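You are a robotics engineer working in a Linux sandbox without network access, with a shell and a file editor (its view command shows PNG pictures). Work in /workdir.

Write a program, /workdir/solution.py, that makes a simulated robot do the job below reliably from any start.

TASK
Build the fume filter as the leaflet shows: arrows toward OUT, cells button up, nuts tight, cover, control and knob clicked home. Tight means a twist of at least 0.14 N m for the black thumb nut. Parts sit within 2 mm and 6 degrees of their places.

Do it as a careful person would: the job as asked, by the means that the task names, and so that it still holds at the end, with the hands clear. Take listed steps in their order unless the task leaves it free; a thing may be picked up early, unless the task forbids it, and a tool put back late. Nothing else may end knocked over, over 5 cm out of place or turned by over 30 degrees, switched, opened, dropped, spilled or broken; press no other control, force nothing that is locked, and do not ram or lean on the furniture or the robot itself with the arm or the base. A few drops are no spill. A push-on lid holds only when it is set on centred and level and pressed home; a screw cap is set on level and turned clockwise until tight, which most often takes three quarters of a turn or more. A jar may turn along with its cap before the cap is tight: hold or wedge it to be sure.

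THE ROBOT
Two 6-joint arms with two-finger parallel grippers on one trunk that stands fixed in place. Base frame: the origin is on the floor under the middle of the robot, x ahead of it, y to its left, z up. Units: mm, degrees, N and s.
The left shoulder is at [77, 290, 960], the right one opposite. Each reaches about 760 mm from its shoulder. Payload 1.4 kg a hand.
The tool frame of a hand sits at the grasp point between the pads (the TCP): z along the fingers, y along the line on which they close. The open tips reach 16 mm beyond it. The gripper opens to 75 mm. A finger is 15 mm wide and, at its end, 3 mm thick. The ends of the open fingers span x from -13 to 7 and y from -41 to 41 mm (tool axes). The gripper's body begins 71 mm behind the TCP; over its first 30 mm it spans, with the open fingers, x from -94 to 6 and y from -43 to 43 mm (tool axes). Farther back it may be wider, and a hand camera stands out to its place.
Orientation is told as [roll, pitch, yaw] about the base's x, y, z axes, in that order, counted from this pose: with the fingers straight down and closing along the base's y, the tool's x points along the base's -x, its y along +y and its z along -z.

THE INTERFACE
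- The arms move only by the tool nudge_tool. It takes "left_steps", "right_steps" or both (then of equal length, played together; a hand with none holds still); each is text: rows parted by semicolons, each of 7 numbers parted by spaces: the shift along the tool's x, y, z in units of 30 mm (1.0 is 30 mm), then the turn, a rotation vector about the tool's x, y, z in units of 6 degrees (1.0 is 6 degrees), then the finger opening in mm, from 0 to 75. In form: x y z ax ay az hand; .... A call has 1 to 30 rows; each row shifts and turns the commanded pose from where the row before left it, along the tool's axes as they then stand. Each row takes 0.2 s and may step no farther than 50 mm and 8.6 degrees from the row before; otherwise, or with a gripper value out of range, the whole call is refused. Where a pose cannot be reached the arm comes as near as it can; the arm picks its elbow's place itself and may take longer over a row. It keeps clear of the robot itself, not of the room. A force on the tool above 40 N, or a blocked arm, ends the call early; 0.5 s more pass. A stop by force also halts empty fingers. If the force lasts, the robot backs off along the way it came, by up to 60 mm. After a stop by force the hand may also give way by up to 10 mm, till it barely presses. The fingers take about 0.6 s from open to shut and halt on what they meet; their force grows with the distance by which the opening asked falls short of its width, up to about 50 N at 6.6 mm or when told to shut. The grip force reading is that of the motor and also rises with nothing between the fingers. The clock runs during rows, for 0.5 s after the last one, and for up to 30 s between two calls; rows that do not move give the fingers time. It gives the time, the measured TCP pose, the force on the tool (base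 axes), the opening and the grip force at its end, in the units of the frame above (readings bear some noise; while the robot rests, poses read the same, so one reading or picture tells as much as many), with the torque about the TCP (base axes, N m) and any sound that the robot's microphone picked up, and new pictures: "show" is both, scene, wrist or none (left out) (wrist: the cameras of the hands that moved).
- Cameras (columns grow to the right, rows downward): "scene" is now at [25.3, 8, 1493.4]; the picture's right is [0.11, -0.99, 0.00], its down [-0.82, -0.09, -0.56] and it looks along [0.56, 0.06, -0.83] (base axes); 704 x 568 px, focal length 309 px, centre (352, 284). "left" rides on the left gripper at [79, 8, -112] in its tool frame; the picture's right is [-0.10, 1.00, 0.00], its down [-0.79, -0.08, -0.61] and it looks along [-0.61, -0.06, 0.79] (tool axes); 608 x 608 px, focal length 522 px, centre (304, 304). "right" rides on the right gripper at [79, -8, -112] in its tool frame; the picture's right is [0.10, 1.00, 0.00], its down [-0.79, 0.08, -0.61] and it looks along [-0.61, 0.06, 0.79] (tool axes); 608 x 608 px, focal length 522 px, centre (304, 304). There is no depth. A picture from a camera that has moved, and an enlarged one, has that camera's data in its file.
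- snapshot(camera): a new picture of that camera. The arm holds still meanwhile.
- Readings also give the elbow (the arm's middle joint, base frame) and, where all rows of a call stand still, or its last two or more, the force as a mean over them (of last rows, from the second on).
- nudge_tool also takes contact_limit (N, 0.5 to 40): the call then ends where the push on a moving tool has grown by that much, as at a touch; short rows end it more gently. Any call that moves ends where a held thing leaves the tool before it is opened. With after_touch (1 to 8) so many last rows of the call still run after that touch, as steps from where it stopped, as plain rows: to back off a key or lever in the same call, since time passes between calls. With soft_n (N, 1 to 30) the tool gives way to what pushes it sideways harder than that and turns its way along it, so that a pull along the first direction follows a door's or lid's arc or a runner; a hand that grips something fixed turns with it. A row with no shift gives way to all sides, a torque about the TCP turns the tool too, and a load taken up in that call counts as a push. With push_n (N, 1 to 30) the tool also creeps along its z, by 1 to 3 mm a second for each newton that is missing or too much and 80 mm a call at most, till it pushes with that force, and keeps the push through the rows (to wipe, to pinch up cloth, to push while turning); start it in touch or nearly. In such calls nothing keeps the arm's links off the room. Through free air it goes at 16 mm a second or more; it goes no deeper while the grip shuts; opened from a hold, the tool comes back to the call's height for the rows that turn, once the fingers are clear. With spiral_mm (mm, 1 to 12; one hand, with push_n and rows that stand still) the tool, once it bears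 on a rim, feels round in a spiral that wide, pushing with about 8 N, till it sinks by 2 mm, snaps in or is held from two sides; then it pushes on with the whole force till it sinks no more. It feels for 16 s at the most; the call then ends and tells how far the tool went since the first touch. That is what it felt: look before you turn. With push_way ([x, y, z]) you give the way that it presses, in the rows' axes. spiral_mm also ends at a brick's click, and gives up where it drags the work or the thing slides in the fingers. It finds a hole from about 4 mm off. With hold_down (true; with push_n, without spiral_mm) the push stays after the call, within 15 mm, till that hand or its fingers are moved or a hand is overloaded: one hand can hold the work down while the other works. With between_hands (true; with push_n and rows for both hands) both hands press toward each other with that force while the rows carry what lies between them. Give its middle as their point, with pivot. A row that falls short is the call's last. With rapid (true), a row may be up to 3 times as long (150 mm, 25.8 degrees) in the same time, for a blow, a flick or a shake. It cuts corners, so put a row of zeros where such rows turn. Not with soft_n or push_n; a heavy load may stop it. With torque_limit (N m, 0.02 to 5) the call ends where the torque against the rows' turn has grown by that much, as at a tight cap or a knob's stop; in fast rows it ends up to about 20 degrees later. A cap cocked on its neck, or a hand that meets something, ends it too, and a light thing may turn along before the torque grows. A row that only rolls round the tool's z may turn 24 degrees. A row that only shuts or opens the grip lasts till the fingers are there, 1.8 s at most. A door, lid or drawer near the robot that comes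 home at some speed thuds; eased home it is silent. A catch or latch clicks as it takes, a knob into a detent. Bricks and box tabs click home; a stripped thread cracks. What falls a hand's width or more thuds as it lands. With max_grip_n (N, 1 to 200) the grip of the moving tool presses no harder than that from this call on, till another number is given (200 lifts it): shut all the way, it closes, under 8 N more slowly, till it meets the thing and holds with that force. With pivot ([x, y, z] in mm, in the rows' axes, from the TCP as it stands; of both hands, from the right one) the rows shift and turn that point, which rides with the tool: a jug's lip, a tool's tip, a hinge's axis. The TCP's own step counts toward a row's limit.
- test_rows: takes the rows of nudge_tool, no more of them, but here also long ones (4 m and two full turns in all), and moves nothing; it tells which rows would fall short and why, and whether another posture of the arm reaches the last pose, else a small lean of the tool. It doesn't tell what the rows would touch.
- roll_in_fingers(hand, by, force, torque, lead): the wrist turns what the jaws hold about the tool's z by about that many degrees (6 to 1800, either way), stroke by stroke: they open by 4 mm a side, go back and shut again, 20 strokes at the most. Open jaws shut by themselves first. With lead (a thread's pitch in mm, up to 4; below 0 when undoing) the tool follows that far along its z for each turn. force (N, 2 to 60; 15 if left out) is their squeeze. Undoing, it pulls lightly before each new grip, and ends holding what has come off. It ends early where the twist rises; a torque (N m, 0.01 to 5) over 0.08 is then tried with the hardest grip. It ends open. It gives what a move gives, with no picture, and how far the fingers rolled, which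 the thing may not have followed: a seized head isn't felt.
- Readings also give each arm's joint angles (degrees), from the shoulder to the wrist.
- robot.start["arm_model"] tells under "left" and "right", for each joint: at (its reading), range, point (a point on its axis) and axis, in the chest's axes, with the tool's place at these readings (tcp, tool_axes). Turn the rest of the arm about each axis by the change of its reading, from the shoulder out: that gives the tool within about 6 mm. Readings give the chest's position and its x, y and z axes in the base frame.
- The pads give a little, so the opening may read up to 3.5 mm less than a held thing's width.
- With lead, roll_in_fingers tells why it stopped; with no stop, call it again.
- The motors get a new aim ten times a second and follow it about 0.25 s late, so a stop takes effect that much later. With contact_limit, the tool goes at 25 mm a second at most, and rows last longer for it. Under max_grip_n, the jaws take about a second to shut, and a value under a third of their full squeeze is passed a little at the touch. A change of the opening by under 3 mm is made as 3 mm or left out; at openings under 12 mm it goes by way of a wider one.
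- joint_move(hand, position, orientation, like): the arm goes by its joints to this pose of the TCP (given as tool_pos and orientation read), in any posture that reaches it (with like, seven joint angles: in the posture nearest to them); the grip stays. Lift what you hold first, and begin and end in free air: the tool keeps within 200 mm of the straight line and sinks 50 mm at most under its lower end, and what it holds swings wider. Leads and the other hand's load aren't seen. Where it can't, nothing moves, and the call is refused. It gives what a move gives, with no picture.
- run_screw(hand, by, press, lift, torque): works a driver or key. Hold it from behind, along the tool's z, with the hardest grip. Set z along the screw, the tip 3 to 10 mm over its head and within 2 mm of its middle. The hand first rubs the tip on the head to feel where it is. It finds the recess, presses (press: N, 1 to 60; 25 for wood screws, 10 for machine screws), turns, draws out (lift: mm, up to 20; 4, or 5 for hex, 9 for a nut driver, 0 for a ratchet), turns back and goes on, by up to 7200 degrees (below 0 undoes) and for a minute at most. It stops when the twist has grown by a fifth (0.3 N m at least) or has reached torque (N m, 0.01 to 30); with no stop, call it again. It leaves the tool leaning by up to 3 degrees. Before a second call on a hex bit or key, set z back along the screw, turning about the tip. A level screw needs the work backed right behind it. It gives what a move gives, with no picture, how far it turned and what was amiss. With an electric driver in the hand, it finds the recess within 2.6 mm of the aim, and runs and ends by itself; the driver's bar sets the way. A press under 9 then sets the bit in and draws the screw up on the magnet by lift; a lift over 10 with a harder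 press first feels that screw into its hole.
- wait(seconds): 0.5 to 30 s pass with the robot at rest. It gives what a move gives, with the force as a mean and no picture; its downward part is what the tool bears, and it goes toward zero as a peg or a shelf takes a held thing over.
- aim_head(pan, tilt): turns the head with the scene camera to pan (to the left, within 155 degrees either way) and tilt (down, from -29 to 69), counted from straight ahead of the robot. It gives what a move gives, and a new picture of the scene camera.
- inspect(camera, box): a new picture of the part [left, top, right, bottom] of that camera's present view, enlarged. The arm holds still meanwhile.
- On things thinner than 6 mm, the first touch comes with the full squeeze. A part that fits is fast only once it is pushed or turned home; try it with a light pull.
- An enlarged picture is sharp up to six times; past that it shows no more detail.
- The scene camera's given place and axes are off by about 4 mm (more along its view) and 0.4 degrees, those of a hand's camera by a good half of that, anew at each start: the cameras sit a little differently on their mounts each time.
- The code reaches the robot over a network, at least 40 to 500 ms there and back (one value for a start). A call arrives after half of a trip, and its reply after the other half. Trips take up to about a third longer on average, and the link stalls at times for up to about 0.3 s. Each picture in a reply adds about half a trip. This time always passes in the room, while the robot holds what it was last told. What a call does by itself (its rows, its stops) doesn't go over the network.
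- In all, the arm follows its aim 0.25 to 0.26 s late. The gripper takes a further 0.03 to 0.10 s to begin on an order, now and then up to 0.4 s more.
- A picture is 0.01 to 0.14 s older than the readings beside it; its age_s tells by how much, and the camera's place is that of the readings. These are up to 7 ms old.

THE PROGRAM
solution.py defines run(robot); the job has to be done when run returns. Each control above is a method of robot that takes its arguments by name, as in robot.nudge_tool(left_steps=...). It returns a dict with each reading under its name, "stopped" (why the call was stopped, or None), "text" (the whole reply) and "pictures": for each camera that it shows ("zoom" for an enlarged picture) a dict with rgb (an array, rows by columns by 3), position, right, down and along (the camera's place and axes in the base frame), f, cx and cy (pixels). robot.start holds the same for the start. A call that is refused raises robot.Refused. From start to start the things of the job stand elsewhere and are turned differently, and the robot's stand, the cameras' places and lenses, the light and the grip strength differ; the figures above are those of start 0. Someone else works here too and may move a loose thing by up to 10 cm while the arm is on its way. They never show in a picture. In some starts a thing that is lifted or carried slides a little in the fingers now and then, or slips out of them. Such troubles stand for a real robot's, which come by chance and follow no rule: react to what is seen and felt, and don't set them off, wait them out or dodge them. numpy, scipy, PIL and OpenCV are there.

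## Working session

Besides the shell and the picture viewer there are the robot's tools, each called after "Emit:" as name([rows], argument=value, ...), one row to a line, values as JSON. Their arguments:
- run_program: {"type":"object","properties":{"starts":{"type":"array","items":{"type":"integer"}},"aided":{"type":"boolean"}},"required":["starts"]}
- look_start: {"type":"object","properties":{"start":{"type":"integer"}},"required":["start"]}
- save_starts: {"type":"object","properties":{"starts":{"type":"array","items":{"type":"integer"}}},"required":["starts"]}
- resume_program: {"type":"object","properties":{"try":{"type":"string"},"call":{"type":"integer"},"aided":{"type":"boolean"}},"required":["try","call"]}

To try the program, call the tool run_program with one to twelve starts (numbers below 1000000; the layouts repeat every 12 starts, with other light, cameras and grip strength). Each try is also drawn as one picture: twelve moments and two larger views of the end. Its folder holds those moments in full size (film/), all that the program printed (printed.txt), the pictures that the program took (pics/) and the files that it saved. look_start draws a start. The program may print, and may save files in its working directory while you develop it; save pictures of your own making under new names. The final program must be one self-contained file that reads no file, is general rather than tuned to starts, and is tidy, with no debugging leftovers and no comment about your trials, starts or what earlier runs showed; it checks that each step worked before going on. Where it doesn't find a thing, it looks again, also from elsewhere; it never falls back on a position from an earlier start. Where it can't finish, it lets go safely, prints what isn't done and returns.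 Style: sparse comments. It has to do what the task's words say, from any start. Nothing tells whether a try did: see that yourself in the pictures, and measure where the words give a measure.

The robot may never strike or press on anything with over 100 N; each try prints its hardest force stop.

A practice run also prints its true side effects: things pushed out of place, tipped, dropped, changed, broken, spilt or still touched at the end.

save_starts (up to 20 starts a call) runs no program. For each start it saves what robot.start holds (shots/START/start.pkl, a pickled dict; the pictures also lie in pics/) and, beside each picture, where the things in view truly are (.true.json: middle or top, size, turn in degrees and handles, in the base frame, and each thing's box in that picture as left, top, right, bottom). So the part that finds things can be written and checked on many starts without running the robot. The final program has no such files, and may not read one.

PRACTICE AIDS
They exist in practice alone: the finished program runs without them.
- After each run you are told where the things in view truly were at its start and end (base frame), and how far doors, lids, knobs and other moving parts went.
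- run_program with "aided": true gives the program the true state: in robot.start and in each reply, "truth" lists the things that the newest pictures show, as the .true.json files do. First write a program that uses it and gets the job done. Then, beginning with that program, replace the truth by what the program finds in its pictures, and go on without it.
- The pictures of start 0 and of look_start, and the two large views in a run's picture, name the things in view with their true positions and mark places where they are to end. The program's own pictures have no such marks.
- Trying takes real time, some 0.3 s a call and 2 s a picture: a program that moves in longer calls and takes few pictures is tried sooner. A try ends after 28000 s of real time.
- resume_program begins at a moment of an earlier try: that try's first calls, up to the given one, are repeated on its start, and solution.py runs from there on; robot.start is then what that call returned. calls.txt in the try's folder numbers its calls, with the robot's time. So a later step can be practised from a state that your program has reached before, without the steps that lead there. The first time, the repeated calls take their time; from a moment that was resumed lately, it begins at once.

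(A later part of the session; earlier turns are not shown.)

```bash
cd /workdir; cat src/c_see.py src/d_find.py
```

```text
# ---------------------------------------------------------------- fitting outlines to pictures

def camera_frame(picture):
    u, _, vt = np.linalg.svd(np.array([picture['right'], picture['down'], picture['along']], float).T)
    return frame(u @ vt, picture['position'])


class View:
    def __init__(self, picture, camera):
        self.rgb, self.camera, self.f = picture['rgb'], camera, picture['f']
        self.centre = np.array([picture['cx'], picture['cy']]) - 0.5
        self.size = np.array(self.rgb.shape[1::-1])
        self.tone = cv2.GaussianBlur(np.log(self.rgb.astype(np.float32) + 15), (0, 0), 1.0)
        self.gx, self.gy = (cv2.Sobel(self.tone, -1, i, 1 - i) / 8 for i in (1, 0))
        self.noise = max(float(np.median(norm(self.gx[::3, ::3], axis=2))), 0.003)

    def project(self, P):
        d = apply(inv(self.camera.world), P)
        return self.centre + self.f * d[..., :2] / np.maximum(d[..., 2:], 1), d[..., 2]

    def on_level(self, u, z):
        C = self.camera.world
        u = np.asarray(u, float)
        ray = np.concatenate([(u - self.centre) / self.f, np.ones(u.shape[:-1] + (1,))], -1) @ C[:3, :3].T
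        return C[:3, 3] + ray * (z - C[2, 3]) / np.minimum(ray[..., 2:], -0.02)

    def inside(self, u, margin=4):
        return ((u > margin) & (u < self.size - 1 - margin)).all(-1)

    def contour(self, node, others):
        """The edge samples of node that this view should show."""
        W, eye = node.world, self.camera.world[:3, 3]
        E = node.shape.edges
        look = apply(inv(W), eye) - E[:, :3]
        a, b = (look * E[:, 6:9]).sum(1) > 0, (look * E[:, 9:12]).sum(1) > 0
        E = E[(a != b) | (a & (E[:, 12] > 0))]
        u, depth = self.project(apply(W, E[:, :3]))
        E = E[self.inside(u) & (depth > 20)]
        for other in [node] + [o for o in others if o is not node]:
            if len(E):
                A = inv(other.world)
                grow = -0.2 if other is node else other.grow
                E = E[~other.shape.hides(apply(A, eye), apply(A @ W, E[:, :3]), grow)]
        return E

    def normals(self, node, E):
        W = node.world
        P = apply(W, E[:, :3])
        u, depth = self.project(P)
        t = self.project(P + 0.01 * E[:, 3:6] @ W[:3, :3].T)[0] - u
        t /= norm(t, axis=1, keepdims=True) + 1e-12
        return P, u, np.c_[-t[:, 1], t[:, 0]], depth

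    def match(self, u, n, spread):
        """For each sample the offset along n to the likeliest picture edge, and its weight."""
        reach = int(min(2.5 * spread.max() + 2, 45))
        s = np.arange(-reach, reach + 1, dtype=np.float32)
        at = (u[:, None] + n[:, None] * s[:, None]).astype(np.float32)
        gx, gy = (cv2.remap(g, at, None, cv2.INTER_LINEAR) for g in (self.gx, self.gy))
        nx, ny = (n[:, k, None, None].astype(np.float32) for k in (0, 1))
        across, along = norm(gx * nx + gy * ny, axis=2), norm(gy * nx - gx * ny, axis=2)
        a, b, c = across[:, :-2], across[:, 1:-1], across[:, 2:]
        peak = (b > a) & (b >= c)
        where = s[1:-1] + np.where(peak, (a - c) / (2 * np.minimum(a - 2 * b + c, -1e-9)), 0)
        power = np.maximum(b - 1.5 * along[:, 1:-1], 0) / (3 * self.noise)
        w = peak * power ** 2 / (1 + power ** 2) * np.minimum(power / 5, 1) ** 0.3
        w = w * np.exp(-0.5 * (where / spread[:, None]) ** 2)
        total = (w * w).sum(1)
        return (w * w * where).sum(1) / (total + 1e-12), w.max(1)

    def support(self, node, others, slack=0.45):
        """The share of the node's expected edges that the picture shows, and their number."""
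        E = self.contour(node, others)
        if not len(E):
            return 0.0, 0
        _, u, n, depth = self.normals(node, E)
        return float(self.match(u, n, np.maximum(slack * self.f / depth, 1.0))[1].mean()), len(E)

    def likeness(self, badge, W, others):
        """How well the picture agrees with the badge of a part at W; None where it is not shown."""
        P, eye = apply(W, badge.points).reshape(-1, 3), self.camera.world[:3, 3]
        u, depth = self.project(P)
        shown = self.inside(u) & (depth > 20)
        for other in others:
            A = inv(other.world)
            shown &= ~other.shape.hides(apply(A, eye), apply(A, P), other.grow)
        if shown.mean() < 0.95 or angle(W[:3, :3] @ badge.normal, eye - P.mean(0)) > 72:
            return None
        return badge.rate(cv2.remap(self.tone, u.reshape(*U.shape, 2).astype(np.float32), None, cv2.INTER_LINEAR))

    def orient(self, part, others):
        """Of the poses with the part's outline, takes the one that its badge has spoken for most so far.
        Tells whether that matters."""
        if not part.votes:
            return False
        scores = [self.likeness(part.kind.badge, part.world @ A, others) for _, A in part.votes]
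        top = max(s or 0 for s in scores)
        votes = [(0.7 * v + (0 if s is None else s - max(0.4, top - 0.15)), A) for s, (v, A) in zip(scores, part.votes)]
        _, best = max(votes, key=lambda o: o[0] + 0.02 * (part.world @ o[1])[2, 2] + 0.002 * np.trace(o[1]))
        dbg.say('  badge', part.kind.name, [s and round(float(s), 2) for s in scores]) if np.trace(best) < 3.9 else None  #D
        part.T, part.votes = part.T @ best, [(v, inv(best) @ A) for v, A in votes]
        return not any(np.allclose(best, twin) for twin in part.kind.twins)

    def best_shift(self, u, n, reach):
        """The shift in pixels that lays the samples on the most edges of their direction."""
        k = max(1, int(reach / 12))
        J = np.dstack([(self.gx ** 2).sum(2), (self.gx * self.gy).sum(2), (self.gy ** 2).sum(2)])
        power = J[..., 0] + J[..., 2]
        J = np.dstack([J[..., 0] - J[..., 2], 2 * J[..., 1]]) / (power + (5 * self.noise) ** 2)[..., None]
        J = cv2.GaussianBlur(J, (0, 0), max(k * 0.8, 1.0))
        g = np.arange(-(reach // k) * k, reach + 1, k)
        X = np.clip(u[:, 0, None, None] + g + 0.5, 0, self.size[0] - 1).astype(int)
        Y = np.clip(u[:, 1, None, None] + g[:, None] + 0.5, 0, self.size[1] - 1).astype(int)
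        way = np.c_[n[:, 0] ** 2 - n[:, 1] ** 2, 2 * n[:, 0] * n[:, 1]]
        score = (np.maximum(np.einsum('nyxc,nc->nyx', J[Y, X], way), 0) ** 1.5).mean(0)
        score *= 1 - 0.15 * (g ** 2 + g[:, None] ** 2) / reach ** 2
        y, x = np.unravel_index(score.argmax(), score.shape)
        return np.array([g[x], g[y]], float), float(score.max())


def fit(views, seen, free, others, spreads, prior=None):
    """Moves the free nodes (node: six sigmas or a covariance) till the edges of the seen ones lie on the
    pictures. Spreads are the search widths of the rounds, in mm. Returns each free node's covariance."""
    nodes = list(free)
    prior = {n: n.T for n in nodes} | (prior or {})
    stiff = block_diag(*(np.linalg.inv(c if np.ndim(c) == 2 else np.diag(np.square(c))) for c in free.values()))
    for k, spread in enumerate(spreads):
        if k % 3 == 0:
            samples = [(v, s, v.contour(s, others)) for v in views for s in seen]
        H = stiff.copy()
        g = stiff @ np.concatenate([offset(n.T, prior[n]) for n in nodes])
        for v, s, E in samples:
            if len(E) < 3:
                continue
            P, u, n, depth = v.normals(s, E)
            scale = v.f / depth
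            r, w = v.match(u, n, np.maximum(spread * scale, 0.8))
            w = w / (0.4 ** 2 + (0.15 * scale) ** 2 + (0.6 * spread * scale) ** 2)
            G = scale[:, None] * np.c_[n, -(n * (u - v.centre)).sum(1) / v.f] @ v.camera.world[:3, :3].T
            J = np.zeros((len(E), len(g)))
            for sign, chain in ((1, s.chain()), (-1, v.camera.chain())):
                for node in set(chain) & set(nodes):
                    A = node.parent.world[:3, :3] if node.parent else np.eye(3)
                    i = 6 * nodes.index(node)
                    J[:, i:i + 6] += sign * np.c_[G @ A, DEG * np.cross(P - node.world[:3, 3], G) @ A]
            H += J.T @ (J * w[:, None])
            g += J.T @ (w * r)
        for node, x in zip(nodes, np.linalg.solve(H, g).reshape(-1, 6)):
            node.T = moved(node.T, x)
    C = np.linalg.inv(H)
    return {n: C[6 * i:6 * i + 6, 6 * i:6 * i + 6] for i, n in enumerate(nodes)}


# ---------------------------------------------------------------- finding parts

# log(red / green), log(blue / green) and the range of log brightness, all against the table's
PAINTS = {'grey': (0.17, -0.22, -0.5, 0.9), 'slate': (0.10, -0.08, -2.0, -0.1), 'black': (0.16, -0.15, -2.5, -0.15),
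          'navy': (0.01, 0.14, -1.5, -0.1), 'blue': (-0.28, 0.35, -1.8, 0.3), 'green': (-0.50, -0.72, -1.8, 0.4),
          'teal': (-0.87, -0.19, -1.8, 0.5), 'red': (1.25, -0.23, -1.8, 0.5), 'orange': (0.87, -1.0, -1.8, 0.6),
          'yellow': (0.38, -1.55, -1.5, 0.8), 'purple': (0.45, 0.42, -1.5, 0.6)}


def silhouette(view, shape, T, mask, corner=(0, 0)):
    for s in shape.solids:
        u, depth = view.project(apply(T, s.corners))
        if (depth > 5).sum() > 2:
            hull = cv2.convexHull(np.clip((u[depth > 5] - corner) * 8, -1e5, 1e5).round().astype(np.int32))
            cv2.fillConvexPoly(mask, hull, 1, shift=3)
    return mask


def covered(view, nodes):
    mask = np.zeros(view.rgb.shape[:2], np.uint8)
    for node in nodes:
        silhouette(view, node.shape, node.world, mask)
    return mask


def swell(mask, by):
    return cv2.dilate(mask.astype(np.uint8), cv2.getStructuringElement(cv2.MORPH_ELLIPSE, (2 * by + 1,) * 2))


def rests(kind, toppled):
    """The ways in which a kind can lie on the table, as turns from upright."""
    ways = [np.eye(4)]
    if toppled and kind is not BASE:
        ways.append(turn(1, 90))
        if kind in (COVER, CONTROL):
            ways.append(turn(0, 90))
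        if kind in PANELS:
            ways += [turn(1, a) for a in (25, 48, 70)]
        if kind is HOOD:
            ways = [np.eye(4), turn(0, 166), turn(0, 46), turn(1, 90)]
    return ways


class Finder:
    """Tells the table from the parts in one view, and looks for parts of a kind."""

    def __init__(self, view, level, arms):
        self.view, self.level, self.arms = view, level, arms
        tone = np.log(cv2.GaussianBlur(view.rgb.astype(np.float32), (0, 0), 1.0) + 8)
        hue = np.dstack([tone[..., 0] - tone[..., 1], tone[..., 2] - tone[..., 1], tone.mean(2)])
        self.blind = swell(covered(view, arms), 6) > 0
        ground = view.on_level(np.dstack(np.indices(self.blind.shape)[::-1]), level)
        near = (abs(ground[..., 0] - 530) < 200) & (abs(ground[..., 1]) < 420) & ~self.blind
        sample = hue[near] if near.sum() > 2000 else hue.reshape(-1, 3)
        self.hue = hue - np.median(sample, axis=0)
        self.table = np.exp(-(norm(self.hue[..., :2], axis=2) / 0.085) ** 4) * (self.hue[..., 2] > -1.3)
        self.table[self.blind] = 0
        self.bare = self.table * np.clip((self.hue[..., 2] + 0.7) / 0.4, 0.25, 1)

    def paint(self, name):
        a, b, dark, bright = PAINTS[name]
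        strong = np.hypot(a, b) > 0.4
        start = np.array(PAINTS['grey'][:2]) * (name != 'blue') if strong else np.zeros(2)
        way, d = np.array([a, b]) - start, self.hue[..., :2] - start
        t = np.clip(d @ way / (way @ way), 0.45 if strong else 0.85, 1.5 if strong else 1.3)
        width = 0.05 + 0.17 * t * norm(way)
        like = np.exp(-(norm(d - t[..., None] * way, axis=2) / width) ** 4)
        lit = (self.hue[..., 2] > dark) & (self.hue[..., 2] < bright)
        return (like * lit * (1 - self.bare) * ~self.blind).astype(np.float32)

    def merit(self, part, paint, known):
        """How well the view bears out a part at its pose; 0 where it speaks against it."""
        eye = self.view.camera.world[:3, 3]
        others = [k for k in known if k is not part]
        nearer = [k for k in others if norm(k.world[:3, 3] - eye) < norm(part.world[:3, 3] - eye)]
        body = covered(self.view, [part])
        shown = (body > 0) & ~self.blind & (covered(self.view, nearer) == 0)
        rim = (swell(body, 5) > swell(body, 2)) & ~self.blind & (swell(covered(self.view, others), 2) == 0)
        framed = self.view.inside(self.view.project(apply(part.world, part.shape.corners))[0], 0).all()
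        if shown.sum() < max(0.3 * body.sum(), 20) or not rim.any() or not framed:
            return 0.0
        edges, _ = self.view.support(part, others + self.arms, 1.0)
        own, bare, spill = paint[shown].mean(), self.bare[shown].mean(), paint[rim].mean()
        if own < 0.12 or bare > 0.3 or spill > 0.45 or edges < 0.3 or self.table[rim].mean() < 0.15:
            return 0.0
        return max(edges + 0.5 * min(own, 0.6) - 1.5 * bare - spill + 0.2 * self.table[rim].mean(), 0.0)

    def guesses(self, kind, paint, known, toppled):
        view = self.view
        taken = swell(covered(view, known), 1) > 0
        fresh = paint * ~taken
        gain = (fresh + 0.25 * (1 - self.table - fresh) * ~(taken | self.blind) - self.bare).astype(np.float32)
        blobs = cv2.morphologyEx((fresh > 0.5).astype(np.uint8), cv2.MORPH_OPEN, np.ones((2, 2), np.uint8))
        _, _, stats, centres = cv2.connectedComponentsWithStats(swell(blobs, 2))
        found = []
        for (left, top, w, h, area), centre in zip(stats[1:], centres[1:]):
            x, y, _ = view.on_level(centre, self.level + kind.size[2] / 2)
            scale = view.f / view.project(np.array([x, y, self.level]))[1]
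            least = np.prod(np.sort(kind.size)[:2]) * scale ** 2
            if not (200 < x < 860 and abs(y) < 620 and 0.25 * least < area < 60 * least):
                continue
            if self.table[max(top - 4, 0):top + h + 4, max(left - 4, 0):left + w + 4].mean() < 0.08:
                continue
            pad = int(kind.shape.radius * scale * 1.3) + 8
            region = [cv2.copyMakeBorder(m, *[2 * pad] * 4, cv2.BORDER_CONSTANT)
                      [top:top + h + 4 * pad, left:left + w + 4 * pad] for m in (gain, fresh)]
            found.append([])
            for k, rest in enumerate(rests(kind, toppled)):
                span = 1 if kind.is_round and k == 0 else 360 if kind in (BASE, CONTROL) or leans(rest) else 180
                trials = []
                for yaw in range(0, span, 10):
                    T = resting(kind, turn(2, yaw) @ rest, x, y, self.level)
                    at = view.project(T[:3, 3])[0]
                    body = silhouette(view, kind.shape, T, np.zeros((2 * pad + 1,) * 2, np.uint8), at - pad)
                    score = sum(sign * cv2.matchTemplate(m, t.astype(np.float32), cv2.TM_CCORR) for sign, m, t in
                                ((1, region[0], body), (-0.7, region[1], swell(body, 4) - swell(body, 1))))
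                    _, best, _, (u, v) = cv2.minMaxLoc(score)
                    T[:3, 3] = view.on_level((left + u - pad, top + v - pad), T[2, 3])
                    trials.append((best / body.sum() * body.sum() ** 0.3, T))
                value = np.array([t[0] for t in trials])
                found[-1] += [trials[i] for i in np.argsort(-value)
                              if value[i] > 0 and value[i] >= max(value[i - 1], value[(i + 1) % len(value)])][:4]
        found = sorted(filter(None, found), key=lambda blob: -max(value for value, _ in blob))
        return [T for blob in found[:12] for _, T in blob]

    def refine(self, part, others):
        """Fits a guess to the view. One that leans may tilt, but stays in touch with the table."""
        if not leans(part.T):
            return fit([self.view], [part], {part: (4, 4, 0.05, 0.1, 0.1, 8)}, others, (3, 2, 2, 1.5, 1, 0.7))
        for spreads in ((4, 3, 3), (2, 2, 1.5), (1, 0.7)):
            fit([self.view], [part], {part: (4, 4, 1, 8, 8, 8)}, others, spreads)
            z = resting(part.kind, part.T, 0, 0, self.level)[2, 3]
            part.T[:3, 3] = self.view.on_level(self.view.project(part.T[:3, 3])[0], z)

    def find(self, kind, known, toppled):
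        """The best part of this kind that is not among the known ones, or None."""
        paint, found = self.paint(kind.colour), []
        for T in self.guesses(kind, paint, known, toppled):
            part = Part(kind, T)
            self.refine(part, known + self.arms)
            if all(k.shape.distance(apply(inv(k.world), T[None, :3, 3]))[0] >= 0 for k in known):
                part.merit = self.merit(part, paint, known) - 0.06 * leans(T)
                found.append(part)
        return max((p for p in found if p.merit > 0.45), key=lambda p: p.merit, default=None)
```

```bash
cd /workdir; cat src/g_plan.py; cat dev/x8.py; cat dev/replay.py; cat dev/t_drop.py
```

```text
# ---------------------------------------------------------------- choosing grips and places

LEANS, STEEP = (0, 10, 20, 30, 36, 41, 45, 49, 53), -0.57
WALL = -460  # the wrists keep left of this, as the bench stands in a corner


class Grasp:
    """T is the hand's pose in the part's frame."""

    def __init__(self, T, width, cost):
        self.T, self.width, self.cost = T, width, cost


def upness(kind, T):
    """1 for a part that stands upright, 0 on its side, -1 on its head."""
    return max((T @ twin)[2, 2] for twin in kind.twins)


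def rightings(part):
    """Quarter turns toward upright, each left short by as much as the part will tip by itself."""
    T, size, turns = levelled(part.world), part.kind.size, []
    k = abs(T[2, :3]).argmax()
    for axis, sign in itertools.product({0, 1, 2} - {k}, (1, -1)):
        if upness(part.kind, T @ turn(axis, 90 * sign)) > upness(part.kind, T) + 0.5:
            short = min(25, 0.45 * bearing((size[3 - k - axis], size[k])))
            turns.append(turn(axis, sign * (90 - short)))
    return turns


def grasps(part):
    """The ways to take a part from above as it lies."""
    kind, axes = part.kind, np.eye(3)
    k = abs(part.world[2, :3]).argmax()
    up = axes[k] * np.sign(part.world[2, k])
    spins = kind is BASE or kind.is_round and k == 2
    middle, half = kind.handle
    ways = [turn(2, a)[:3, 0] for a in range(0, 360, 15)] if spins else [s * a for a in axes for s in (1, -1)]
    bite = kind.bite if k == 2 or kind in PANELS and k == 1 else min(2 * half[k] - 1.5, half[k] + 6, 16)
    for across in (w for w in ways if abs(w @ up) < 0.5):
        along = np.cross(up, across)
        width, length = (2 * half[0], 0) if spins else (2 * abs(across) @ half, abs(along) @ half)
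        slides = (0, 0.5, -0.5, 1, -1) if length > 16 else (0,) if upness(kind, part.world) > 0.9 else (0, 1, -1)
        for lean, sign, slide in itertools.product(LEANS, (1, -1), slides) if width < 62 else ():
            if lean or sign > 0:
                R = frame(np.c_[along, across, -up]) @ turn(1, sign * lean)
                low = (apply(R, [(-6, 0, TIP), (7, 0, TIP)]) @ up).min()
                side = slide * (length - 7 if length > 16 else 2.5) - apply(R, (0, 0, TIP - 5)) @ along
                R[:3, 3] = middle + along * side + up * (half[k] - bite - low)
                yield Grasp(R, width, lean / 12 + abs(slide) + 2 * (k == 2 and width > 40))


def gap(a, b, within=25.0):
    """About how far two placed shapes are apart."""
    T = inv(b.world) @ a.world
    if norm(apply(T, a.shape.mid) - b.shape.mid) > a.shape.radius + b.shape.radius + within:
        return within
    return min(b.shape.distance(apply(T, a.shape.edges[::2, :3]), within).min(),
               a.shape.distance(apply(inv(T), b.shape.edges[::2, :3]), within).min())


def strain(arm, T, lift=40):
    """The cost of a hand's pose that is come down on from lift above; None if it is out of reach."""
    if T[2, 2] > STEEP or apply(T, (-44, 0, -300))[1] < WALL or not within(arm.joints(T, 0), -6):
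        return None
    q, above = arm.joints(T), arm.joints(raised(T, lift))
    if not (within(q) and within(above)):
        return None
    return (q[5] / 70) ** 2 + ((q[4] - 90) / 35) ** 2 + (max(0, 65 - above[2]) / 16) ** 2 + max(0, above[3] - 76) / 5


def cost_of(plan):
    return plan.cost if plan else np.inf


class Planner(Bench):
    def __init__(self, robot):
        super().__init__(robot)
        self.balked = []  # poses of the hand from which a part could not be taken

    def over_clutter(self, arm, T, opening):
        """Whether the hand at T hangs low over things on the table that are not parts."""
        P = np.vstack([apply(n.T, n.shape.edges[::3, :3]) for n in arm.body(T, opening)])
        front = GRID[(self.room > 40).any(1).argmax(), 0, 0]
        return (self.room_at(P[(P[:, 2] < self.level + 60) & (P[:, 0] > front)]) < 10).any()

    def clearance(self, arm, T, opening, parts, within=12.0):
        """The least room round the hand at T. The palm and the camera are given 8 mm more than the fingers."""
        least = within
        for piece, spare in zip(arm.body(T, opening), (0, 0, 8, 8)):
            for part in parts:
                least = min(least, gap(piece, part, within + spare) - spare)
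            if spare:
                least = min(least, apply(piece.T, piece.shape.corners)[:, 2].min() - self.level - spare)
        return least

    def take_cost(self, arm, part, T, grasp):
        """What it costs to take or leave the part at T with this grasp, and the opening to do it with."""
        hand = T @ grasp.T
        cost = strain(arm, hand)
        if cost is None or apply(hand, FINGERS[0].corners)[:, 2].min() < self.level + 0.7:
            return None
        if self.clearance(arm, hand, grasp.width + 12, [Node(T, shape=part.shape)]) < 1:
            return None
        others = [p for p in self.parts if p is not part]
        options = [(min(self.clearance(arm, hand, opening, others), (opening - grasp.width) / 2 + 2), opening)
                   for opening in {min(grasp.width + spare, 75) for spare in (9, 18)}]
        room, opening = max(options)
        if room <= 2.5:
            return None
        cost += 12 * self.over_clutter(arm, hand, opening) + 4 * sum(norm(offset(A, hand)) < 20 for A in self.balked)
        return cost + 14 / room - 1.2, opening

    def seat_cost(self, arm, part, step, grasp):
        """The cheapest of the part's right poses on the base for this grasp: cost, seat, height of letting go."""
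        if part.kind in PANELS and grasp.width > 40:
            return None
        others = [p for p in self.parts if p is not part]
        blind = 3 * (grasp.width > 40)  # held by its length, a part hides its seat from the camera
        spins = range(0, 360, 15) if part.kind.is_round else (0,)
        options = []
        for seat in (step.seat @ turn(2, a) @ twin for a in spins for twin in part.kind.twins):
            hand = self.base.world @ seat @ grasp.T
            if hand[2, 2] < -np.cos(step.lean * DEG) and (cost := strain(arm, hand, step.entry + 30)) is not None:
                options.append((cost + blind, seat, hand))
        best = None
        for cost, seat, hand in sorted(options, key=lambda o: o[0]):
            if best and cost >= best[0]:
                break
            for lift in np.arange(0, step.drop + 0.1, 1.5):
                room = self.clearance(arm, raised(hand, lift), grasp.width + 6, others, 8)
                if room > (4 if 0 < lift < step.drop - 1.5 else 1.4):
                    total = cost + 6 / room - 0.75 * (lift == 0) - 3 * (lift > 0)
                    best = min(best or (np.inf,), (max(total, cost), seat, lift), key=lambda o: o[0])
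                    break
        return best

    def takes(self, part, T):
        """Arms and grasps that reach the part at T, cheapest first by what is quickly told."""
        stand_in = Part(part.kind, T)
        options = [(g.cost + cost, arm, g) for g in grasps(stand_in) for arm in self.arms
                   if (cost := strain(arm, T @ g.T)) is not None]
        return sorted(options, key=lambda o: o[0])

    def direct(self, part, T, step):
        """The best way to bring the part from T to its seat in one grip, or None."""
        best = None
        for rough, arm, grasp in self.takes(part, T):
            if best and rough >= best.cost - 0.5:
                break
            if (take := self.take_cost(arm, part, T, grasp)) and (put := self.seat_cost(arm, part, step, grasp)):
                cost = grasp.cost + take[0] + put[0]
                if best is None or cost < best.cost:
                    best = SimpleNamespace(cost=cost, arm=arm, grasp=grasp, opening=take[1], seat=put[1], lift=put[2])
        return best

    def spots(self, part, avoid=()):
        """Free places on the table near the robot, the best first."""
        P = GRID[::3, ::3].reshape(-1, 2)
        P = np.c_[P, np.full(len(P), self.level + 5)]
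        radius = norm(part.kind.size[:2] if upness(part.kind, part.world) > 0.9 else part.kind.size) / 2
        room = self.room_at(P) - 25
        for other in [p for p in self.parts if p is not part] + list(avoid):
            room = np.minimum(room, other.shape.distance(apply(inv(other.world), P), 150.0))
        room -= radius
        far = np.hypot(P[:, 0] - 60, abs(P[:, 1]) - 300)
        cost = norm(P - part.world[:3, 3], axis=1) / 150 + abs(far - 380) / 60 - np.minimum(room, 45) / 12
        chosen = []
        for k in np.argsort(cost):
            if room[k] > 12 and -370 < P[k, 1] < 480 and all(norm(P[k] - c) > 60 for c in chosen):
                chosen.append(P[k])
        return chosen[:10]

    def places(self, part, avoid=(), turns=(np.eye(4),)):
        """Ranked poses in which the part could lie on the free places, after one of the turns."""
        return [(0.3 * k, resting(part.kind, turn(2, yaw) @ levelled(part.world) @ A, x, y, self.level))
                for k, (x, y, _) in enumerate(self.spots(part, avoid)) for yaw in range(0, 360, 30) for A in turns]

    def detour(self, part, places, onward=lambda T: 2):
        """The best way to set the part down on one of the places. onward: what it costs to go on from there."""
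        later, best, tried = {}, None, 0
        for rough, arm, grasp in self.takes(part, part.world):
            if best and (rough >= best.cost - 2 or tried > 5):
                break
            if all((T @ grasp.T)[2, 2] > STEEP for _, T in places[:4]):
                continue
            if not (take := self.take_cost(arm, part, part.world, grasp)):
                continue
            tried += 1
            options = [(grasp.cost + take[0] + rank + cost, k) for k, (rank, T) in enumerate(places)
                       if (cost := strain(arm, T @ grasp.T)) is not None]
            for cost, k in sorted(options)[:25]:
                if best and cost >= best.cost - 2:
                    break
                T = places[k][1]
                if put := self.take_cost(arm, part, T, grasp):
                    later[k] = later[k] if k in later else onward(T)
                    if (cost := grasp.cost + take[0] + places[k][0] + put[0] + later[k]) < cost_of(best):
                        best = SimpleNamespace(cost=cost, arm=arm, grasp=grasp, opening=take[1], T=T, release=put[1])
        return best

    def staging(self, part, step):
        """The best way to set the part down where it can be seated from."""
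        return self.detour(part, self.places(part), lambda T: cost_of(self.direct(part, T, step)))

    def righting(self, part):
        """The best way to turn a fallen part a quarter toward upright, or else to lay it where that can be done."""
        turns, now = rightings(part), levelled(part.world)
        useful = [g for g in grasps(part) if any((now @ A @ g.T)[2, 2] < STEEP for A in turns)]

        def onward(T):
            options = [(g.cost + cost, arm, g) for g in useful for arm in self.arms
                       if (T @ g.T)[2, 0] < 0 and (cost := strain(arm, T @ g.T)) is not None]
            return next((cost for cost, arm, g in sorted(options, key=lambda o: o[0])[:12]
                         if self.take_cost(arm, part, T, g)), np.inf)

        plan = self.detour(part, self.places(part, turns=turns))
        return plan if cost_of(plan) < 18 else min(plan, self.detour(part, self.places(part), onward), key=cost_of)

    def obstacles(self, part):
        """The fewest loose parts that keep a hand from this one, and the room which that hand needs."""
        fixed = [p for p in self.parts if p not in self.loose() and p is not part]
        options = []
        for rough, arm, grasp in self.takes(part, part.world)[:40]:
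            hand = part.world @ grasp.T
            if self.clearance(arm, hand, grasp.width + 12, fixed) > 3:
                found = [p for p in self.loose() if p is not part
                         and self.clearance(arm, hand, grasp.width + 12, [p]) < 5]
                if found:
                    options.append((rough + 4 * len(found), found, arm.body(hand, grasp.width + 12)))
        return min(options, key=lambda o: o[0])[1:] if options else ([], [])

def go(robot):
    """Drop harness: parts are let fall over their seats, or (panels) swung and let go."""
    seed = int(abs(robot.start['left_tool_pos'][0] * 10)); rng = np.random.default_rng(seed)
    B = Handler(robot); doom = []
    real_insert, real_survey = Handler.insert, Handler.survey
    def insert(B, arm, part, step, plan):
        if not doom: return real_insert(B, arm, part, step, plan)
        how = doom.pop()
        goal = lambda lift: raised(B.base.world @ plan.seat, lift) @ inv(part.T)
        foot = lambda: apply(part.T, (0, 0, part.shape.low[2] * plan.seat[2, 2]))
        B.hover(arm, goal(0)); B.look(arm, part)
        if how == 'swing':
            arm.grip(0, 10)
            d = B.base.world[:3, 1] * rng.uniform(3, 5) * rng.choice([-1, 1])
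            B.land(arm, part, lambda: shift(*d) @ goal(step.entry + 4), foot, (1.4, 0.7))
            arm.sink_to(goal(rng.uniform(0, 8))[2, 3], 1, 12); arm.relax()
            dbg.say('DROP swing', part.kind.name, d)
            return True
        h = step.entry + rng.uniform(6, 30)
        B.settle(arm, shift(*rng.normal(0, 1.2, 2), 0) @ goal(h), foot(), (4, 4), 1)
        dbg.say('DROP fall', part.kind.name, h - step.entry, offset(goal(0), arm.hand.T)[:2])
        load, arm.load = arm.load, None
        arm.grip(arm.gap + 5)
        arm.load, arm.slipped = load, True
        raise Changed('dropped on purpose')
    def survey(B):
        real_survey(B)
        report(B)
    def report(B):
        T = dbg.robot.truth or []; b = [t for t in T if t['name'] == 'filter base']
        if not b: return
        W = inv(shift(*b[0]['centre'][:2], 740) @ turn(2, b[0]['yaw']))
        odd = [(t['name'], apply(W, t['centre']).round().tolist(), t['tilt']) for t in T if t['name'] in NAMES and t['name'] != 'filter base'
               and (3 < t['tilt'] < 177 or norm(apply(W, t['centre'])[:2]) < 90 and min(norm(apply(W, t['centre']) - s.seat[:3, 3]) for s in ALL) > 6)]
        if odd: dbg.say('TILTED', odd)
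    Handler.insert, Handler.survey, Handler.tighten = insert, survey, lambda B, nut: setattr(nut, 'tight', True)
    ALL = list(STEPS)
    B.attempt(B.begin)
    while B.steps:
        step = B.steps[0]
        if step.kind in PANELS: doom[:] = [rng.choice(['swing', 'fall'])] if rng.random() < 0.7 else []
        else: doom[:] = ['fall'] if rng.random() < 0.8 else []
        try:
            part = B.install(); part.tight = True
            dbg.say('DONE', step.kind.name)
        except Failed as e:
            dbg.say('GAVE UP', step.kind.name, e); print('gave up', step.kind.name, e)
            B.give_up(); STEPS.remove(step); report(B)
            for p in [p for p in B.parts if p.kind is step.kind and p.parent and p.seat is None]: p.seat = p.T
        if robot.last['time_s'] > 4200: break
# exec this; B,args=load('runs/x/k_0108.pkl'); B.look(*args)
import sys,pickle,json,time,glob; sys.path.insert(0,'/workdir/dev')
for f in sorted(glob.glob('/workdir/src/*.py')): exec(open(f).read())
exec(open('/workdir/dev/dbg.py').read())
START=pickle.load(open('/workdir/shots/0/start.pkl','rb'))
class Fake:
    Refused=KeyError; start=START; n=0; last={'time_s':0}; truth=None
    def nxt(s,**k): return {'pictures':{c:{**p,'rgb':cv2.imdecode(p['rgb'],1)} for c,p in s.shots.pop(0).items()}}
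    snapshot=inspect=aim_head=nxt
dbg.f=sys.stdout; OUT=[]; dbg.save=classmethod(lambda c,n,im: OUT.append(im))
def load(path):
    D=pickle.load(open(path,'rb')); R=Fake(); R.shots=list(D['shots']); R.truth=D['truth']; dbg.robot=R; B=Handler(R); dbg.restore(B,path)
    for a in B.arms: a.park=lambda *x: None
    return B,[B.arms[v] if t=='arm' else B.parts[v] if t=='part' else v if v is None else np.array(v) for t,v in D['args']]
def show(ims,h=600): cv2.imwrite('/tmp/m.jpg',np.hstack([cv2.resize(i,(i.shape[1]*h//i.shape[0],h)) for i in ims])[:,:,::-1])
import glob,re,sys
for f in sorted(glob.glob(f'runs/{sys.argv[1]}_start*/log.txt')):
    L=open(f).read().split('\n'); print('==',f[5:-8])
    idx=[i for i,l in enumerate(L) if ' DROP ' in l]+[len(L)]
    for a,b in zip(idx,idx[1:]):
        w=L[a].split(); out=['%s %s %s'%(w[0],w[3],w[4][:5])]; tilted=False; n=0
        for l in L[a+1:b]:
            if ' SEAT ' in l and len(out)==1:
                m=re.search(r'true \[([^\]]*)\].*tilt (\d+)',l); mine=re.findall(r'\[([^\]]*)\]',l)[1].split()
                out.append('true[%s] t%s mine[%s]'%(' '.join('%.0f'%float(v) for v in m.group(1).split()),m.group(2),' '.join('%.0f'%float(v) for v in mine)) if m else 'S?')
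            elif 'TILTED' in l and not tilted: out.append(re.sub(r"filter |\.0|[',()]",'',l.split('TILTED')[1])[:70]); tilted=True
            elif 'CHANGED' in l: n+=1
            elif 'DONE' in l: out.append('OK@'+l.split()[0]); break
            elif 'GAVE UP' in l: out.append('FAIL@'+l.split()[0]); break
        print('  ',' '.join(out)[:180],'ch',n)
```

```bash
cd /workdir; ls runs/053_start185 | head -20; ls runs/053_start185 | wc -l; ls dev; cat dev/dbg.py 2>/dev/null | head -120
```

```text
calls.pkl
calls.txt
film
film.png
k_0019.pkl
k_0022.pkl
k_0025.pkl
k_0037.pkl
k_0040.pkl
k_0045.pkl
k_0052.pkl
k_0067.pkl
k_0070.pkl
k_0075.pkl
k_0080.pkl
k_0087.pkl
k_0104.pkl
k_0110.pkl
k_0113.pkl
k_0116.pkl
729
ba.py
ba_base.py
ba_base2.py
build.py
calls.py
data.py
dbg.py
dims.py
ed.py
final_v2.py
fing.py
grid.py
kin.py
layouts.json
lib0.py
log.sh
measure.py
mont.py
par.pkl
plot.py
replay.py
shapes_par.py
src_v2
sum.sh
t_drop.py
t_fall.py
t_find.py
t_hood.py
t_hood2.py
t_hood3.py
t_jump.py
t_miss.py
t_nut.py
t_pan.py
t_plan.py
t_ring.py
t_room.py
verify.py
x1.py
x2.py
x3.py
x4.py
x5.py
x6.py
x7.py
x8.py
import pickle, time, traceback, os
np.set_printoptions(precision=1, suppress=True, linewidth=200)
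NAMES={'filter base':BASE,'filter grille':GRILLE,'dust filter':DUST,'pleated filter':PLEATED,'carbon cartridge':CARBON,'filter fan':FAN,'filter hood':HOOD,'damper ring':RING,'battery cell':CELL,'black thumb nut':NUT,'cell cover':COVER,'speed control':CONTROL,'speed knob':KNOB}
class Rec:
    def __init__(s, robot):
        s.robot = robot; s.start = robot.start; s.Refused = robot.Refused; s.n = 0; s.last = robot.start; s.truth = robot.start.get('truth'); s.calls = []; s.shots = []
    def __getattr__(s, name):
        f = getattr(s.robot, name)
        def call(**kw):
            r = f(**kw); s.n += 1
            if 'time_s' in r: s.last = r
            if r.get('truth'): s.truth = r['truth']
            if r.get('pictures'): s.shots.append({c: {**p, 'rgb': cv2.imencode('.jpg', p['rgb'], [1, 97, cv2.IMWRITE_JPEG_SAMPLING_FACTOR, cv2.IMWRITE_JPEG_SAMPLING_FACTOR_444])[1]} for c, p in r['pictures'].items()})
            s.calls.append((name, kw, {k: v for k, v in r.items() if k not in ('pictures',)}))
            extra = [l for l in r['text'].split('\n') if not l.startswith(('left_', 'right_', 'time_s', 'chest', 'head pan', 'stops so far', 'left joints', 'right joints'))]
            if extra and name not in ('snapshot', 'inspect', 'aim_head'): dbg.say('   >', name, ' | '.join(extra)[:400])
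            return r
        return call
class dbg:
    f = None; robot = None; k = 0; t0 = time.time(); base = 0
    @classmethod
    def say(c, *a):
        if c.f is None: c.f = open('log.txt', 'w')
        print('%4d %5.0f' % (c.robot.n + c.base, c.robot.last['time_s']) if c.robot else '', *[('%.2f' % v if isinstance(v, float) else v) for v in a], file=c.f, flush=True)
    @staticmethod
    def overlay(v, nodes, others):
        im = (255 * (v.rgb / 255.) ** .7).astype(np.uint8)
        for nd in nodes:
            E = v.contour(nd, others)
            if not len(E): continue
            _, u, n, _ = v.normals(nd, E)
            for a, b in zip(u, n):
                t = np.array([b[1], -b[0]]) * 1.2
                cv2.line(im, tuple(((a - t) * 16).astype(int).tolist()), tuple(((a + t) * 16).astype(int).tolist()), (255, 255, 0), 1, cv2.LINE_AA, 4)
        return im
    @classmethod
    def save(c, name, im):
        cv2.imwrite('%s_%04d.jpg' % (name, c.robot.n + c.base), im[:, :, ::-1], [1, 88])
    @classmethod
    def survey(c, B, v):
        c.save('s', c.overlay(v, B.parts, B.parts)); c.say('survey level', B.level, 'missing', [k.name for k in B.missing()], 'real %.0f' % (time.time() - c.t0))
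    @classmethod
    def look(c, B, arm, views, seen, others, support, prior):
        c.save('l', np.hstack([c.overlay(v, seen, others) for v in views]))
        c.say('  look', arm.side[0], offset(prior[arm.hand], arm.hand.T), ' '.join('%s:%.2f%s' % (p.kind.name[:4], s[0], '' if norm(offset(prior[p], p.T)) < 2 else offset(prior[p], p.T)) for p, s in support.items()))
    @classmethod
    def seat(c, B, part, seat):
        msg = ''
        T = c.robot.truth or []
        b = [t for t in T if t['name'] == 'filter base']
        if b:
            W = shift(*b[0]['centre'][:2], 740) @ turn(2, b[0]['yaw']); m = [t for t in T if NAMES.get(t['name']) is part.kind]
            if m:
                t = min(m, key=lambda t: norm(apply(inv(W), t['centre']) - seat[:3, 3]))
                msg = ('true', apply(inv(W), t['centre']), 'yaw', t['yaw'] - b[0]['yaw'], 'tilt', t['tilt'], t['foot_top_z'])
        c.say('SEAT', part.kind.name, seat[:3, 3], offset(seat, inv(B.base.world) @ part.world), *msg, 'real %.0f' % (time.time() - c.t0))
    @classmethod
    def state(c, B):
        ref = lambda p: None if p.parent is None else 'base' if p.parent is B.base else [a.hand for a in B.arms].index(p.parent)
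        skip = ('robot', 'hand', 'fingers', 'camera', 'load', 'wide', 'reply')
        return dict(parts=[(p.kind.name, ref(p), {k: (v and STEPS.index(v)) if k == 'step' else v for k, v in vars(p).items() if k not in ('kind', 'parent', 'shape')}) for p in B.parts],
                    arms=[({k: v for k, v in vars(a).items() if k not in skip}, a.camera.T, a.hand.T, [f.T for f in a.fingers]) for a in B.arms],
                    rest={k: v for k, v in vars(B).items() if k not in ('robot', 'arms', 'parts', 'base', 'whole', 'missed', 'lost', 'mishaps')})
    @classmethod
    def mark(c, B, tag=''):
        pickle.dump(c.state(B), open('m_%04d.pkl' % (c.robot.n + c.base), 'wb')); c.say('MARK', tag)
    @classmethod
    def restore(c, B, path):
        S = pickle.load(open(path, 'rb')); S = S.get('S', S); kinds = {k.name: k for k in KIT}; B.parts = []; c.base = int(path[-8:-4])
        for name, ref, v in S['parts']:
            p = Part(kinds[name], None); vars(p).update(v); p.step = None if p.step is None else STEPS[p.step]; B.parts.append(p)
            if p.kind is BASE: B.base = p
        for p, (_, ref, _) in zip(B.parts, S['parts']):
            p.parent = None if ref is None else B.base if ref == 'base' else B.arms[ref].hand
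            if ref in (0, 1): B.arms[ref].load = p
        for a, (v, C, H, F) in zip(B.arms, S['arms']):
            vars(a).update(v); a.camera.T = C; a.hand.T = H
            for f, T in zip(a.fingers, F): f.T = T
        vars(B).update(S['rest'])
def recorded(f, tag):
    def g(B, *a, **kw):
        S = dbg.state(B); n = dbg.robot.n + dbg.base; dbg.robot.shots = []
        args = [('arm', B.arms.index(x)) if x in B.arms else ('part', B.parts.index(x)) if x in B.parts else ('v', x) for x in [tuple(v) if isinstance(v, np.ndarray) and v.ndim == 1 else v.tolist() if isinstance(v, np.ndarray) else v for v in a]]
        try: return f(B, *a, **kw)
        finally: pickle.dump(dict(S=S, args=args, kw=kw, shots=dbg.robot.shots, truth=dbg.robot.truth), open('%s_%04d.pkl' % (tag, n + 1 if tag == 'k' else dbg.robot.n + dbg.base), 'wb'))
    return g
def run(robot):
    Bench.look = recorded(Bench.look, 'k'); Bench.survey = recorded(Bench.survey, 'v')
    dbg.robot = robot = Rec(robot)
    if robot.start['time_s'] > 1:
        robot.start = {**pickle.load(open('/workdir/shots/0/start.pkl', 'rb')), **{k: v for k, v in robot.start.items() if k != 'pictures'}}
    try: go(robot)
    except Exception: dbg.say(traceback.format_exc()); print(traceback.format_exc()[-300:])
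    finally: pickle.dump(robot.calls, open('calls.pkl', 'wb'))
```

```bash
cd /workdir; awk '$1>=1225 && $1<=1320' runs/053_start185/log.txt | cut -c1-260
```

```text
1230  1986   settle [-2.   1.4 -4.2] 1.88 [-0.1  0.5 -0.2  0.4 -0.3 -0.1] [47. 40. 88. 22. 89. -2.]
1234  1994   settle [-1.8 -0.7 -3. ] 2.62 [ 0.2  0.3  0.1 -0.2  0.2  0.3] [47. 40. 89. 21. 89. -2.]
1238  2002   settle [-2.9  3.7 -3.5] 3.38 [-0.   0.2  0.2  0.6  0.1  0. ] [47. 40. 89. 22. 89. -2.]
1242  2011   settle [-1.7  1.1 -2.4] 1.62 [0.1 0.2 0.1 0.1 0.1 0.1] [47. 40. 89. 22. 89. -2.]
1246  2019   settle [-3.6  3.2 -3.7] 3.51 [ 0.1  0.1  0.4  0.3  0.1 -0. ] [47. 40. 89. 22. 89. -2.]
1247  2019   look l [-0.2 -0.3  0.   0.1  0.  -0.1] base:0.70 hood:0.55[-1.9  1.2  0.  -0.1 -0.1 -1.2] cell:0.87 plea:0.69 dust:0.80 carb:0.88[ 3.3  0.1 -0.8 -0.2  3.9 -0.2] carb:0.80 knob:0.91 damp:0.85 thum:0.83 thum:0.74 gril:0.88 gril:0.83
1247  2019  landed [-4.9  2.3 -2.7  3.7  3.   0.1] 7.31
1252  2030   settle [ 0.1 -0.2 -1.7] 0.17 [-0.1  0.3 -0.3  0.1 -0.2 -0. ] [46. 38. 94. 14. 89. -2.]
1253  2030   look l [ 0.3 -0.  -0.4  0.1 -0.  -0. ] base:0.63 hood:0.56[-2.3  0.4 -0.  -0.1 -0.1 -1.1] cell:0.88 plea:0.67 dust:0.81 carb:0.89 carb:0.79 knob:0.87 damp:0.79 thum:0.82 thum:0.61[ 0.4  0.8 -0.  -0.   0.  -5. ] gril:0.89 gril:0.83
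1253  2030  landed [ 1.6 -0.7 -2.2 -0.2  0.  -0.1] 1.45
1257  2038   settle [-0.2  0.8 -2.4] 0.80 [-0.1  0.4 -0.2  0.1 -0.  -0.1] [46. 38. 94. 15. 89. -2.]
1258  2038   look l [-0.2 -0.1  0.1  0.1  0.  -0.1] base:0.65 hood:0.57 cell:0.90 plea:0.72 dust:0.81 carb:0.90 carb:0.78 knob:0.87 damp:0.81 thum:0.82 thum:0.64 gril:0.88 gril:0.83
1258  2038  landed [-0.8  0.3 -2.4  0.2  0.2 -0.1] 0.99
1260  2041 DROP swing carbon cartridge [ 2.6 -2.9  0. ]
1266  2048   look l [-0.1 -0.  -0.2 -0.1  0.1 -0.1] base:0.70 hood:0.59[-1.8  0.6  0.  -0.1 -0.1 -1. ] cell:0.91 plea:0.66 dust:0.81 carb:0.72[-0.2 -2.2  5.2  6.3  0.5 -0.4] carb:0.76 knob:0.86 damp:0.79 damp:0.88 thum:0.85 thum:0.74 gril:0.85 gril:0.72
1266  2048    sits 0.66 [-0.1 -0.   4.6  0.2  0.4 -0.3]
1266  2048    askew 0.77 [-0.2  0.9  9.7 34.7  0.2 -0.1]
1266  2048 SEAT carbon cartridge [19.3 10.  31. ] [-0.1 -0.   4.6  0.2  0.4 -0.3] true [19.8 13.1 40. ] yaw 0.00 tilt 37 [745.0, 815.0] real 1348
1272  2058   settle [-0.4  1.  -0.8] 0.56 [-0.1 -0.   0.2  0.  -0.1 -0.2] [46. 41. 85. 23. 89. -3.]
1273  2058   look l [ 0.3 -0.1  0.3  0.  -0.   0. ] base:0.68 hood:0.56[-2.2  0.5 -0.  -0.2 -0.1 -0.7] cell:0.89 plea:0.72 dust:0.83 carb:0.60[ 0.5 -1.3  4.9  1.7 -1.3 -0.9] carb:0.83 knob:0.87 damp:0.83 thum:0.85 gril:0.89 gril:0.84
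1273  2058  landed [ 1.4  0.2 -5.4  0.1  0.1 -0.1] 0.85
1275  2061    press 5.00 [-2.2  2.4 -1.3] [0.59, -0.92, 8.06]
1276  2063    press 8.50 [-8.9  9.2 -8. ] [0.13, -0.59, 10.89]
1281  2069   look l [-0.1 -0.1 -0.1 -0.   0.2 -0.1] base:0.70 hood:0.57[-1.7  1.2 -0.  -0.2 -0.1 -0.5] cell:0.92 plea:0.64 dust:0.83 carb:0.68[-0.2  0.7 -0.8  2.7  0.3  0.2] carb:0.78 knob:0.85 damp:0.80 thum:0.85 gril:0.87 gril:0.74
1281  2069    sits 0.74 [-0.1 -0.   5.4  0.1  0.4 -0.5]
1281  2069 SEAT carbon cartridge [19.3 10.  31. ] [-0.1 -0.   5.4  0.1  0.4 -0.5] true [19.9 11.7 40. ] yaw -1.00 tilt 34 [745.0, 815.0] real 1364
1287  2079   settle [ 0.2  0.2 -1.3] 0.18 [-0.  -0.1  0.5 -0.7  0.1 -0. ] [46. 41. 85. 22. 89. -3.]
1288  2079   look l [ 0.3  0.1  0.6  0.1 -0.1  0. ] base:0.67 hood:0.58 cell:0.90 plea:0.71 dust:0.81 carb:0.63[ 0.4 -1.7  4.1  4.6 -1.1 -0.8] carb:0.82 knob:0.87 damp:0.84 thum:0.83 gril:0.90 gril:0.85
1288  2079  landed [ 2.1 -0.5 -4.9 -0.  -0.3  0.1] 1.22
1292  2086   settle [-1.7 -0.5 -1.5] 1.07 [ 0.2 -0.1  0.7 -0.6  0.1  0.1] [47. 41. 86. 23. 89. -2.]
1296  2092   settle [ 0.7 -0.4  0.5] 0.39 [-0.1 -0.1  0.1 -0.2 -0.1  0.1] [46. 41. 85. 23. 89. -3.]
1297  2092   look l [ 0.1  0.1 -0.1 -0.   0.   0. ] base:0.68 hood:0.57[-2.  -0.   0.  -0.1 -0.1 -0.7] cell:0.89 plea:0.75 dust:0.83 carb:0.66[ 0.  -0.9  0.1  3.8 -0.1 -0. ] carb:0.82 knob:0.86 damp:0.99 damp:0.86 thum:0.84 gril:0.90 gril:0.82
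1297  2092  landed [ 1.5 -0.6  0.3 -0.3 -0.   0.1] 0.89
1300  2097    press 5.00 [-2.   1.4 -1.1] [-0.14, 0.37, 9.22]
1301  2099    press 10.00 [-3.1  2.6 -2.3] [0.56, -0.41, 13.3]
1302  2100    press 15.00 [-15.1  15.1 -13.4] [-0.32, 0.55, 17.5]
1303  2101    > nudge_tool stopped in row 2 (left hand): the force on the tool passed its limit at 116 N (the readings are from after the stop); the commanded pose is now the measured one
1307  2107   look l [-0.2 -0.  -1.  -0.   0.  -0.1] base:0.45[ 1.6 -1.2  0.   0.   0.   2. ] hood:0.57[-2.   1.3 -0.  -0.2 -0.1 -0.4] cell:0.90 plea:0.61 dust:0.81[-1.  -0.5 -0.1 -0.1 -0.3  1.6] carb:0.38[-5.3 -1.  -1.6  1.8  0.3  3.5] carb:0.79 knob:0.89 damp
1307  2107    sits 0.15 [ 0.  -0.  18.4  0.   0.2  0.4]
1307  2107    askew 0.47 [-3.9 -7.  11.9 45.8 -1.6  3.2]
1307  2107 SEAT carbon cartridge [19.3 10.  31. ] [-3.9 -7.  11.9 45.8 -1.6  3.2] true [36.8 11.3 39. ] yaw -3.00 tilt 59 [745.0, 813.0] real 1390
1307  2107 NOT HOME carbon cartridge
1314  2117   base? 0 0.59 [ 0.7 -1.5 -0.4  0.1 -0.1  1.4]
1314  2117   base? 0 0.59 [ 0.7 -1.5 -0.4  0.1 -0.1  1.4]
1314  2117   base? 0 0.59 [ 0.7 -1.5 -0.4  0.1 -0.1  1.4]
1315  2117 audit [('grill', 0.48, 111.0)]
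1315  2117 look around grille
1318  2139   look l [ 0.3 -0.5  0.7  0.3 -0.2 -0. ] base:0.67 carb:0.30[-0.8  0.   0.4  1.6  0.9  0.7] carb:0.80 cell:0.70 cell:0.73 spee:0.67 gril:0.61 gril:0.09
```

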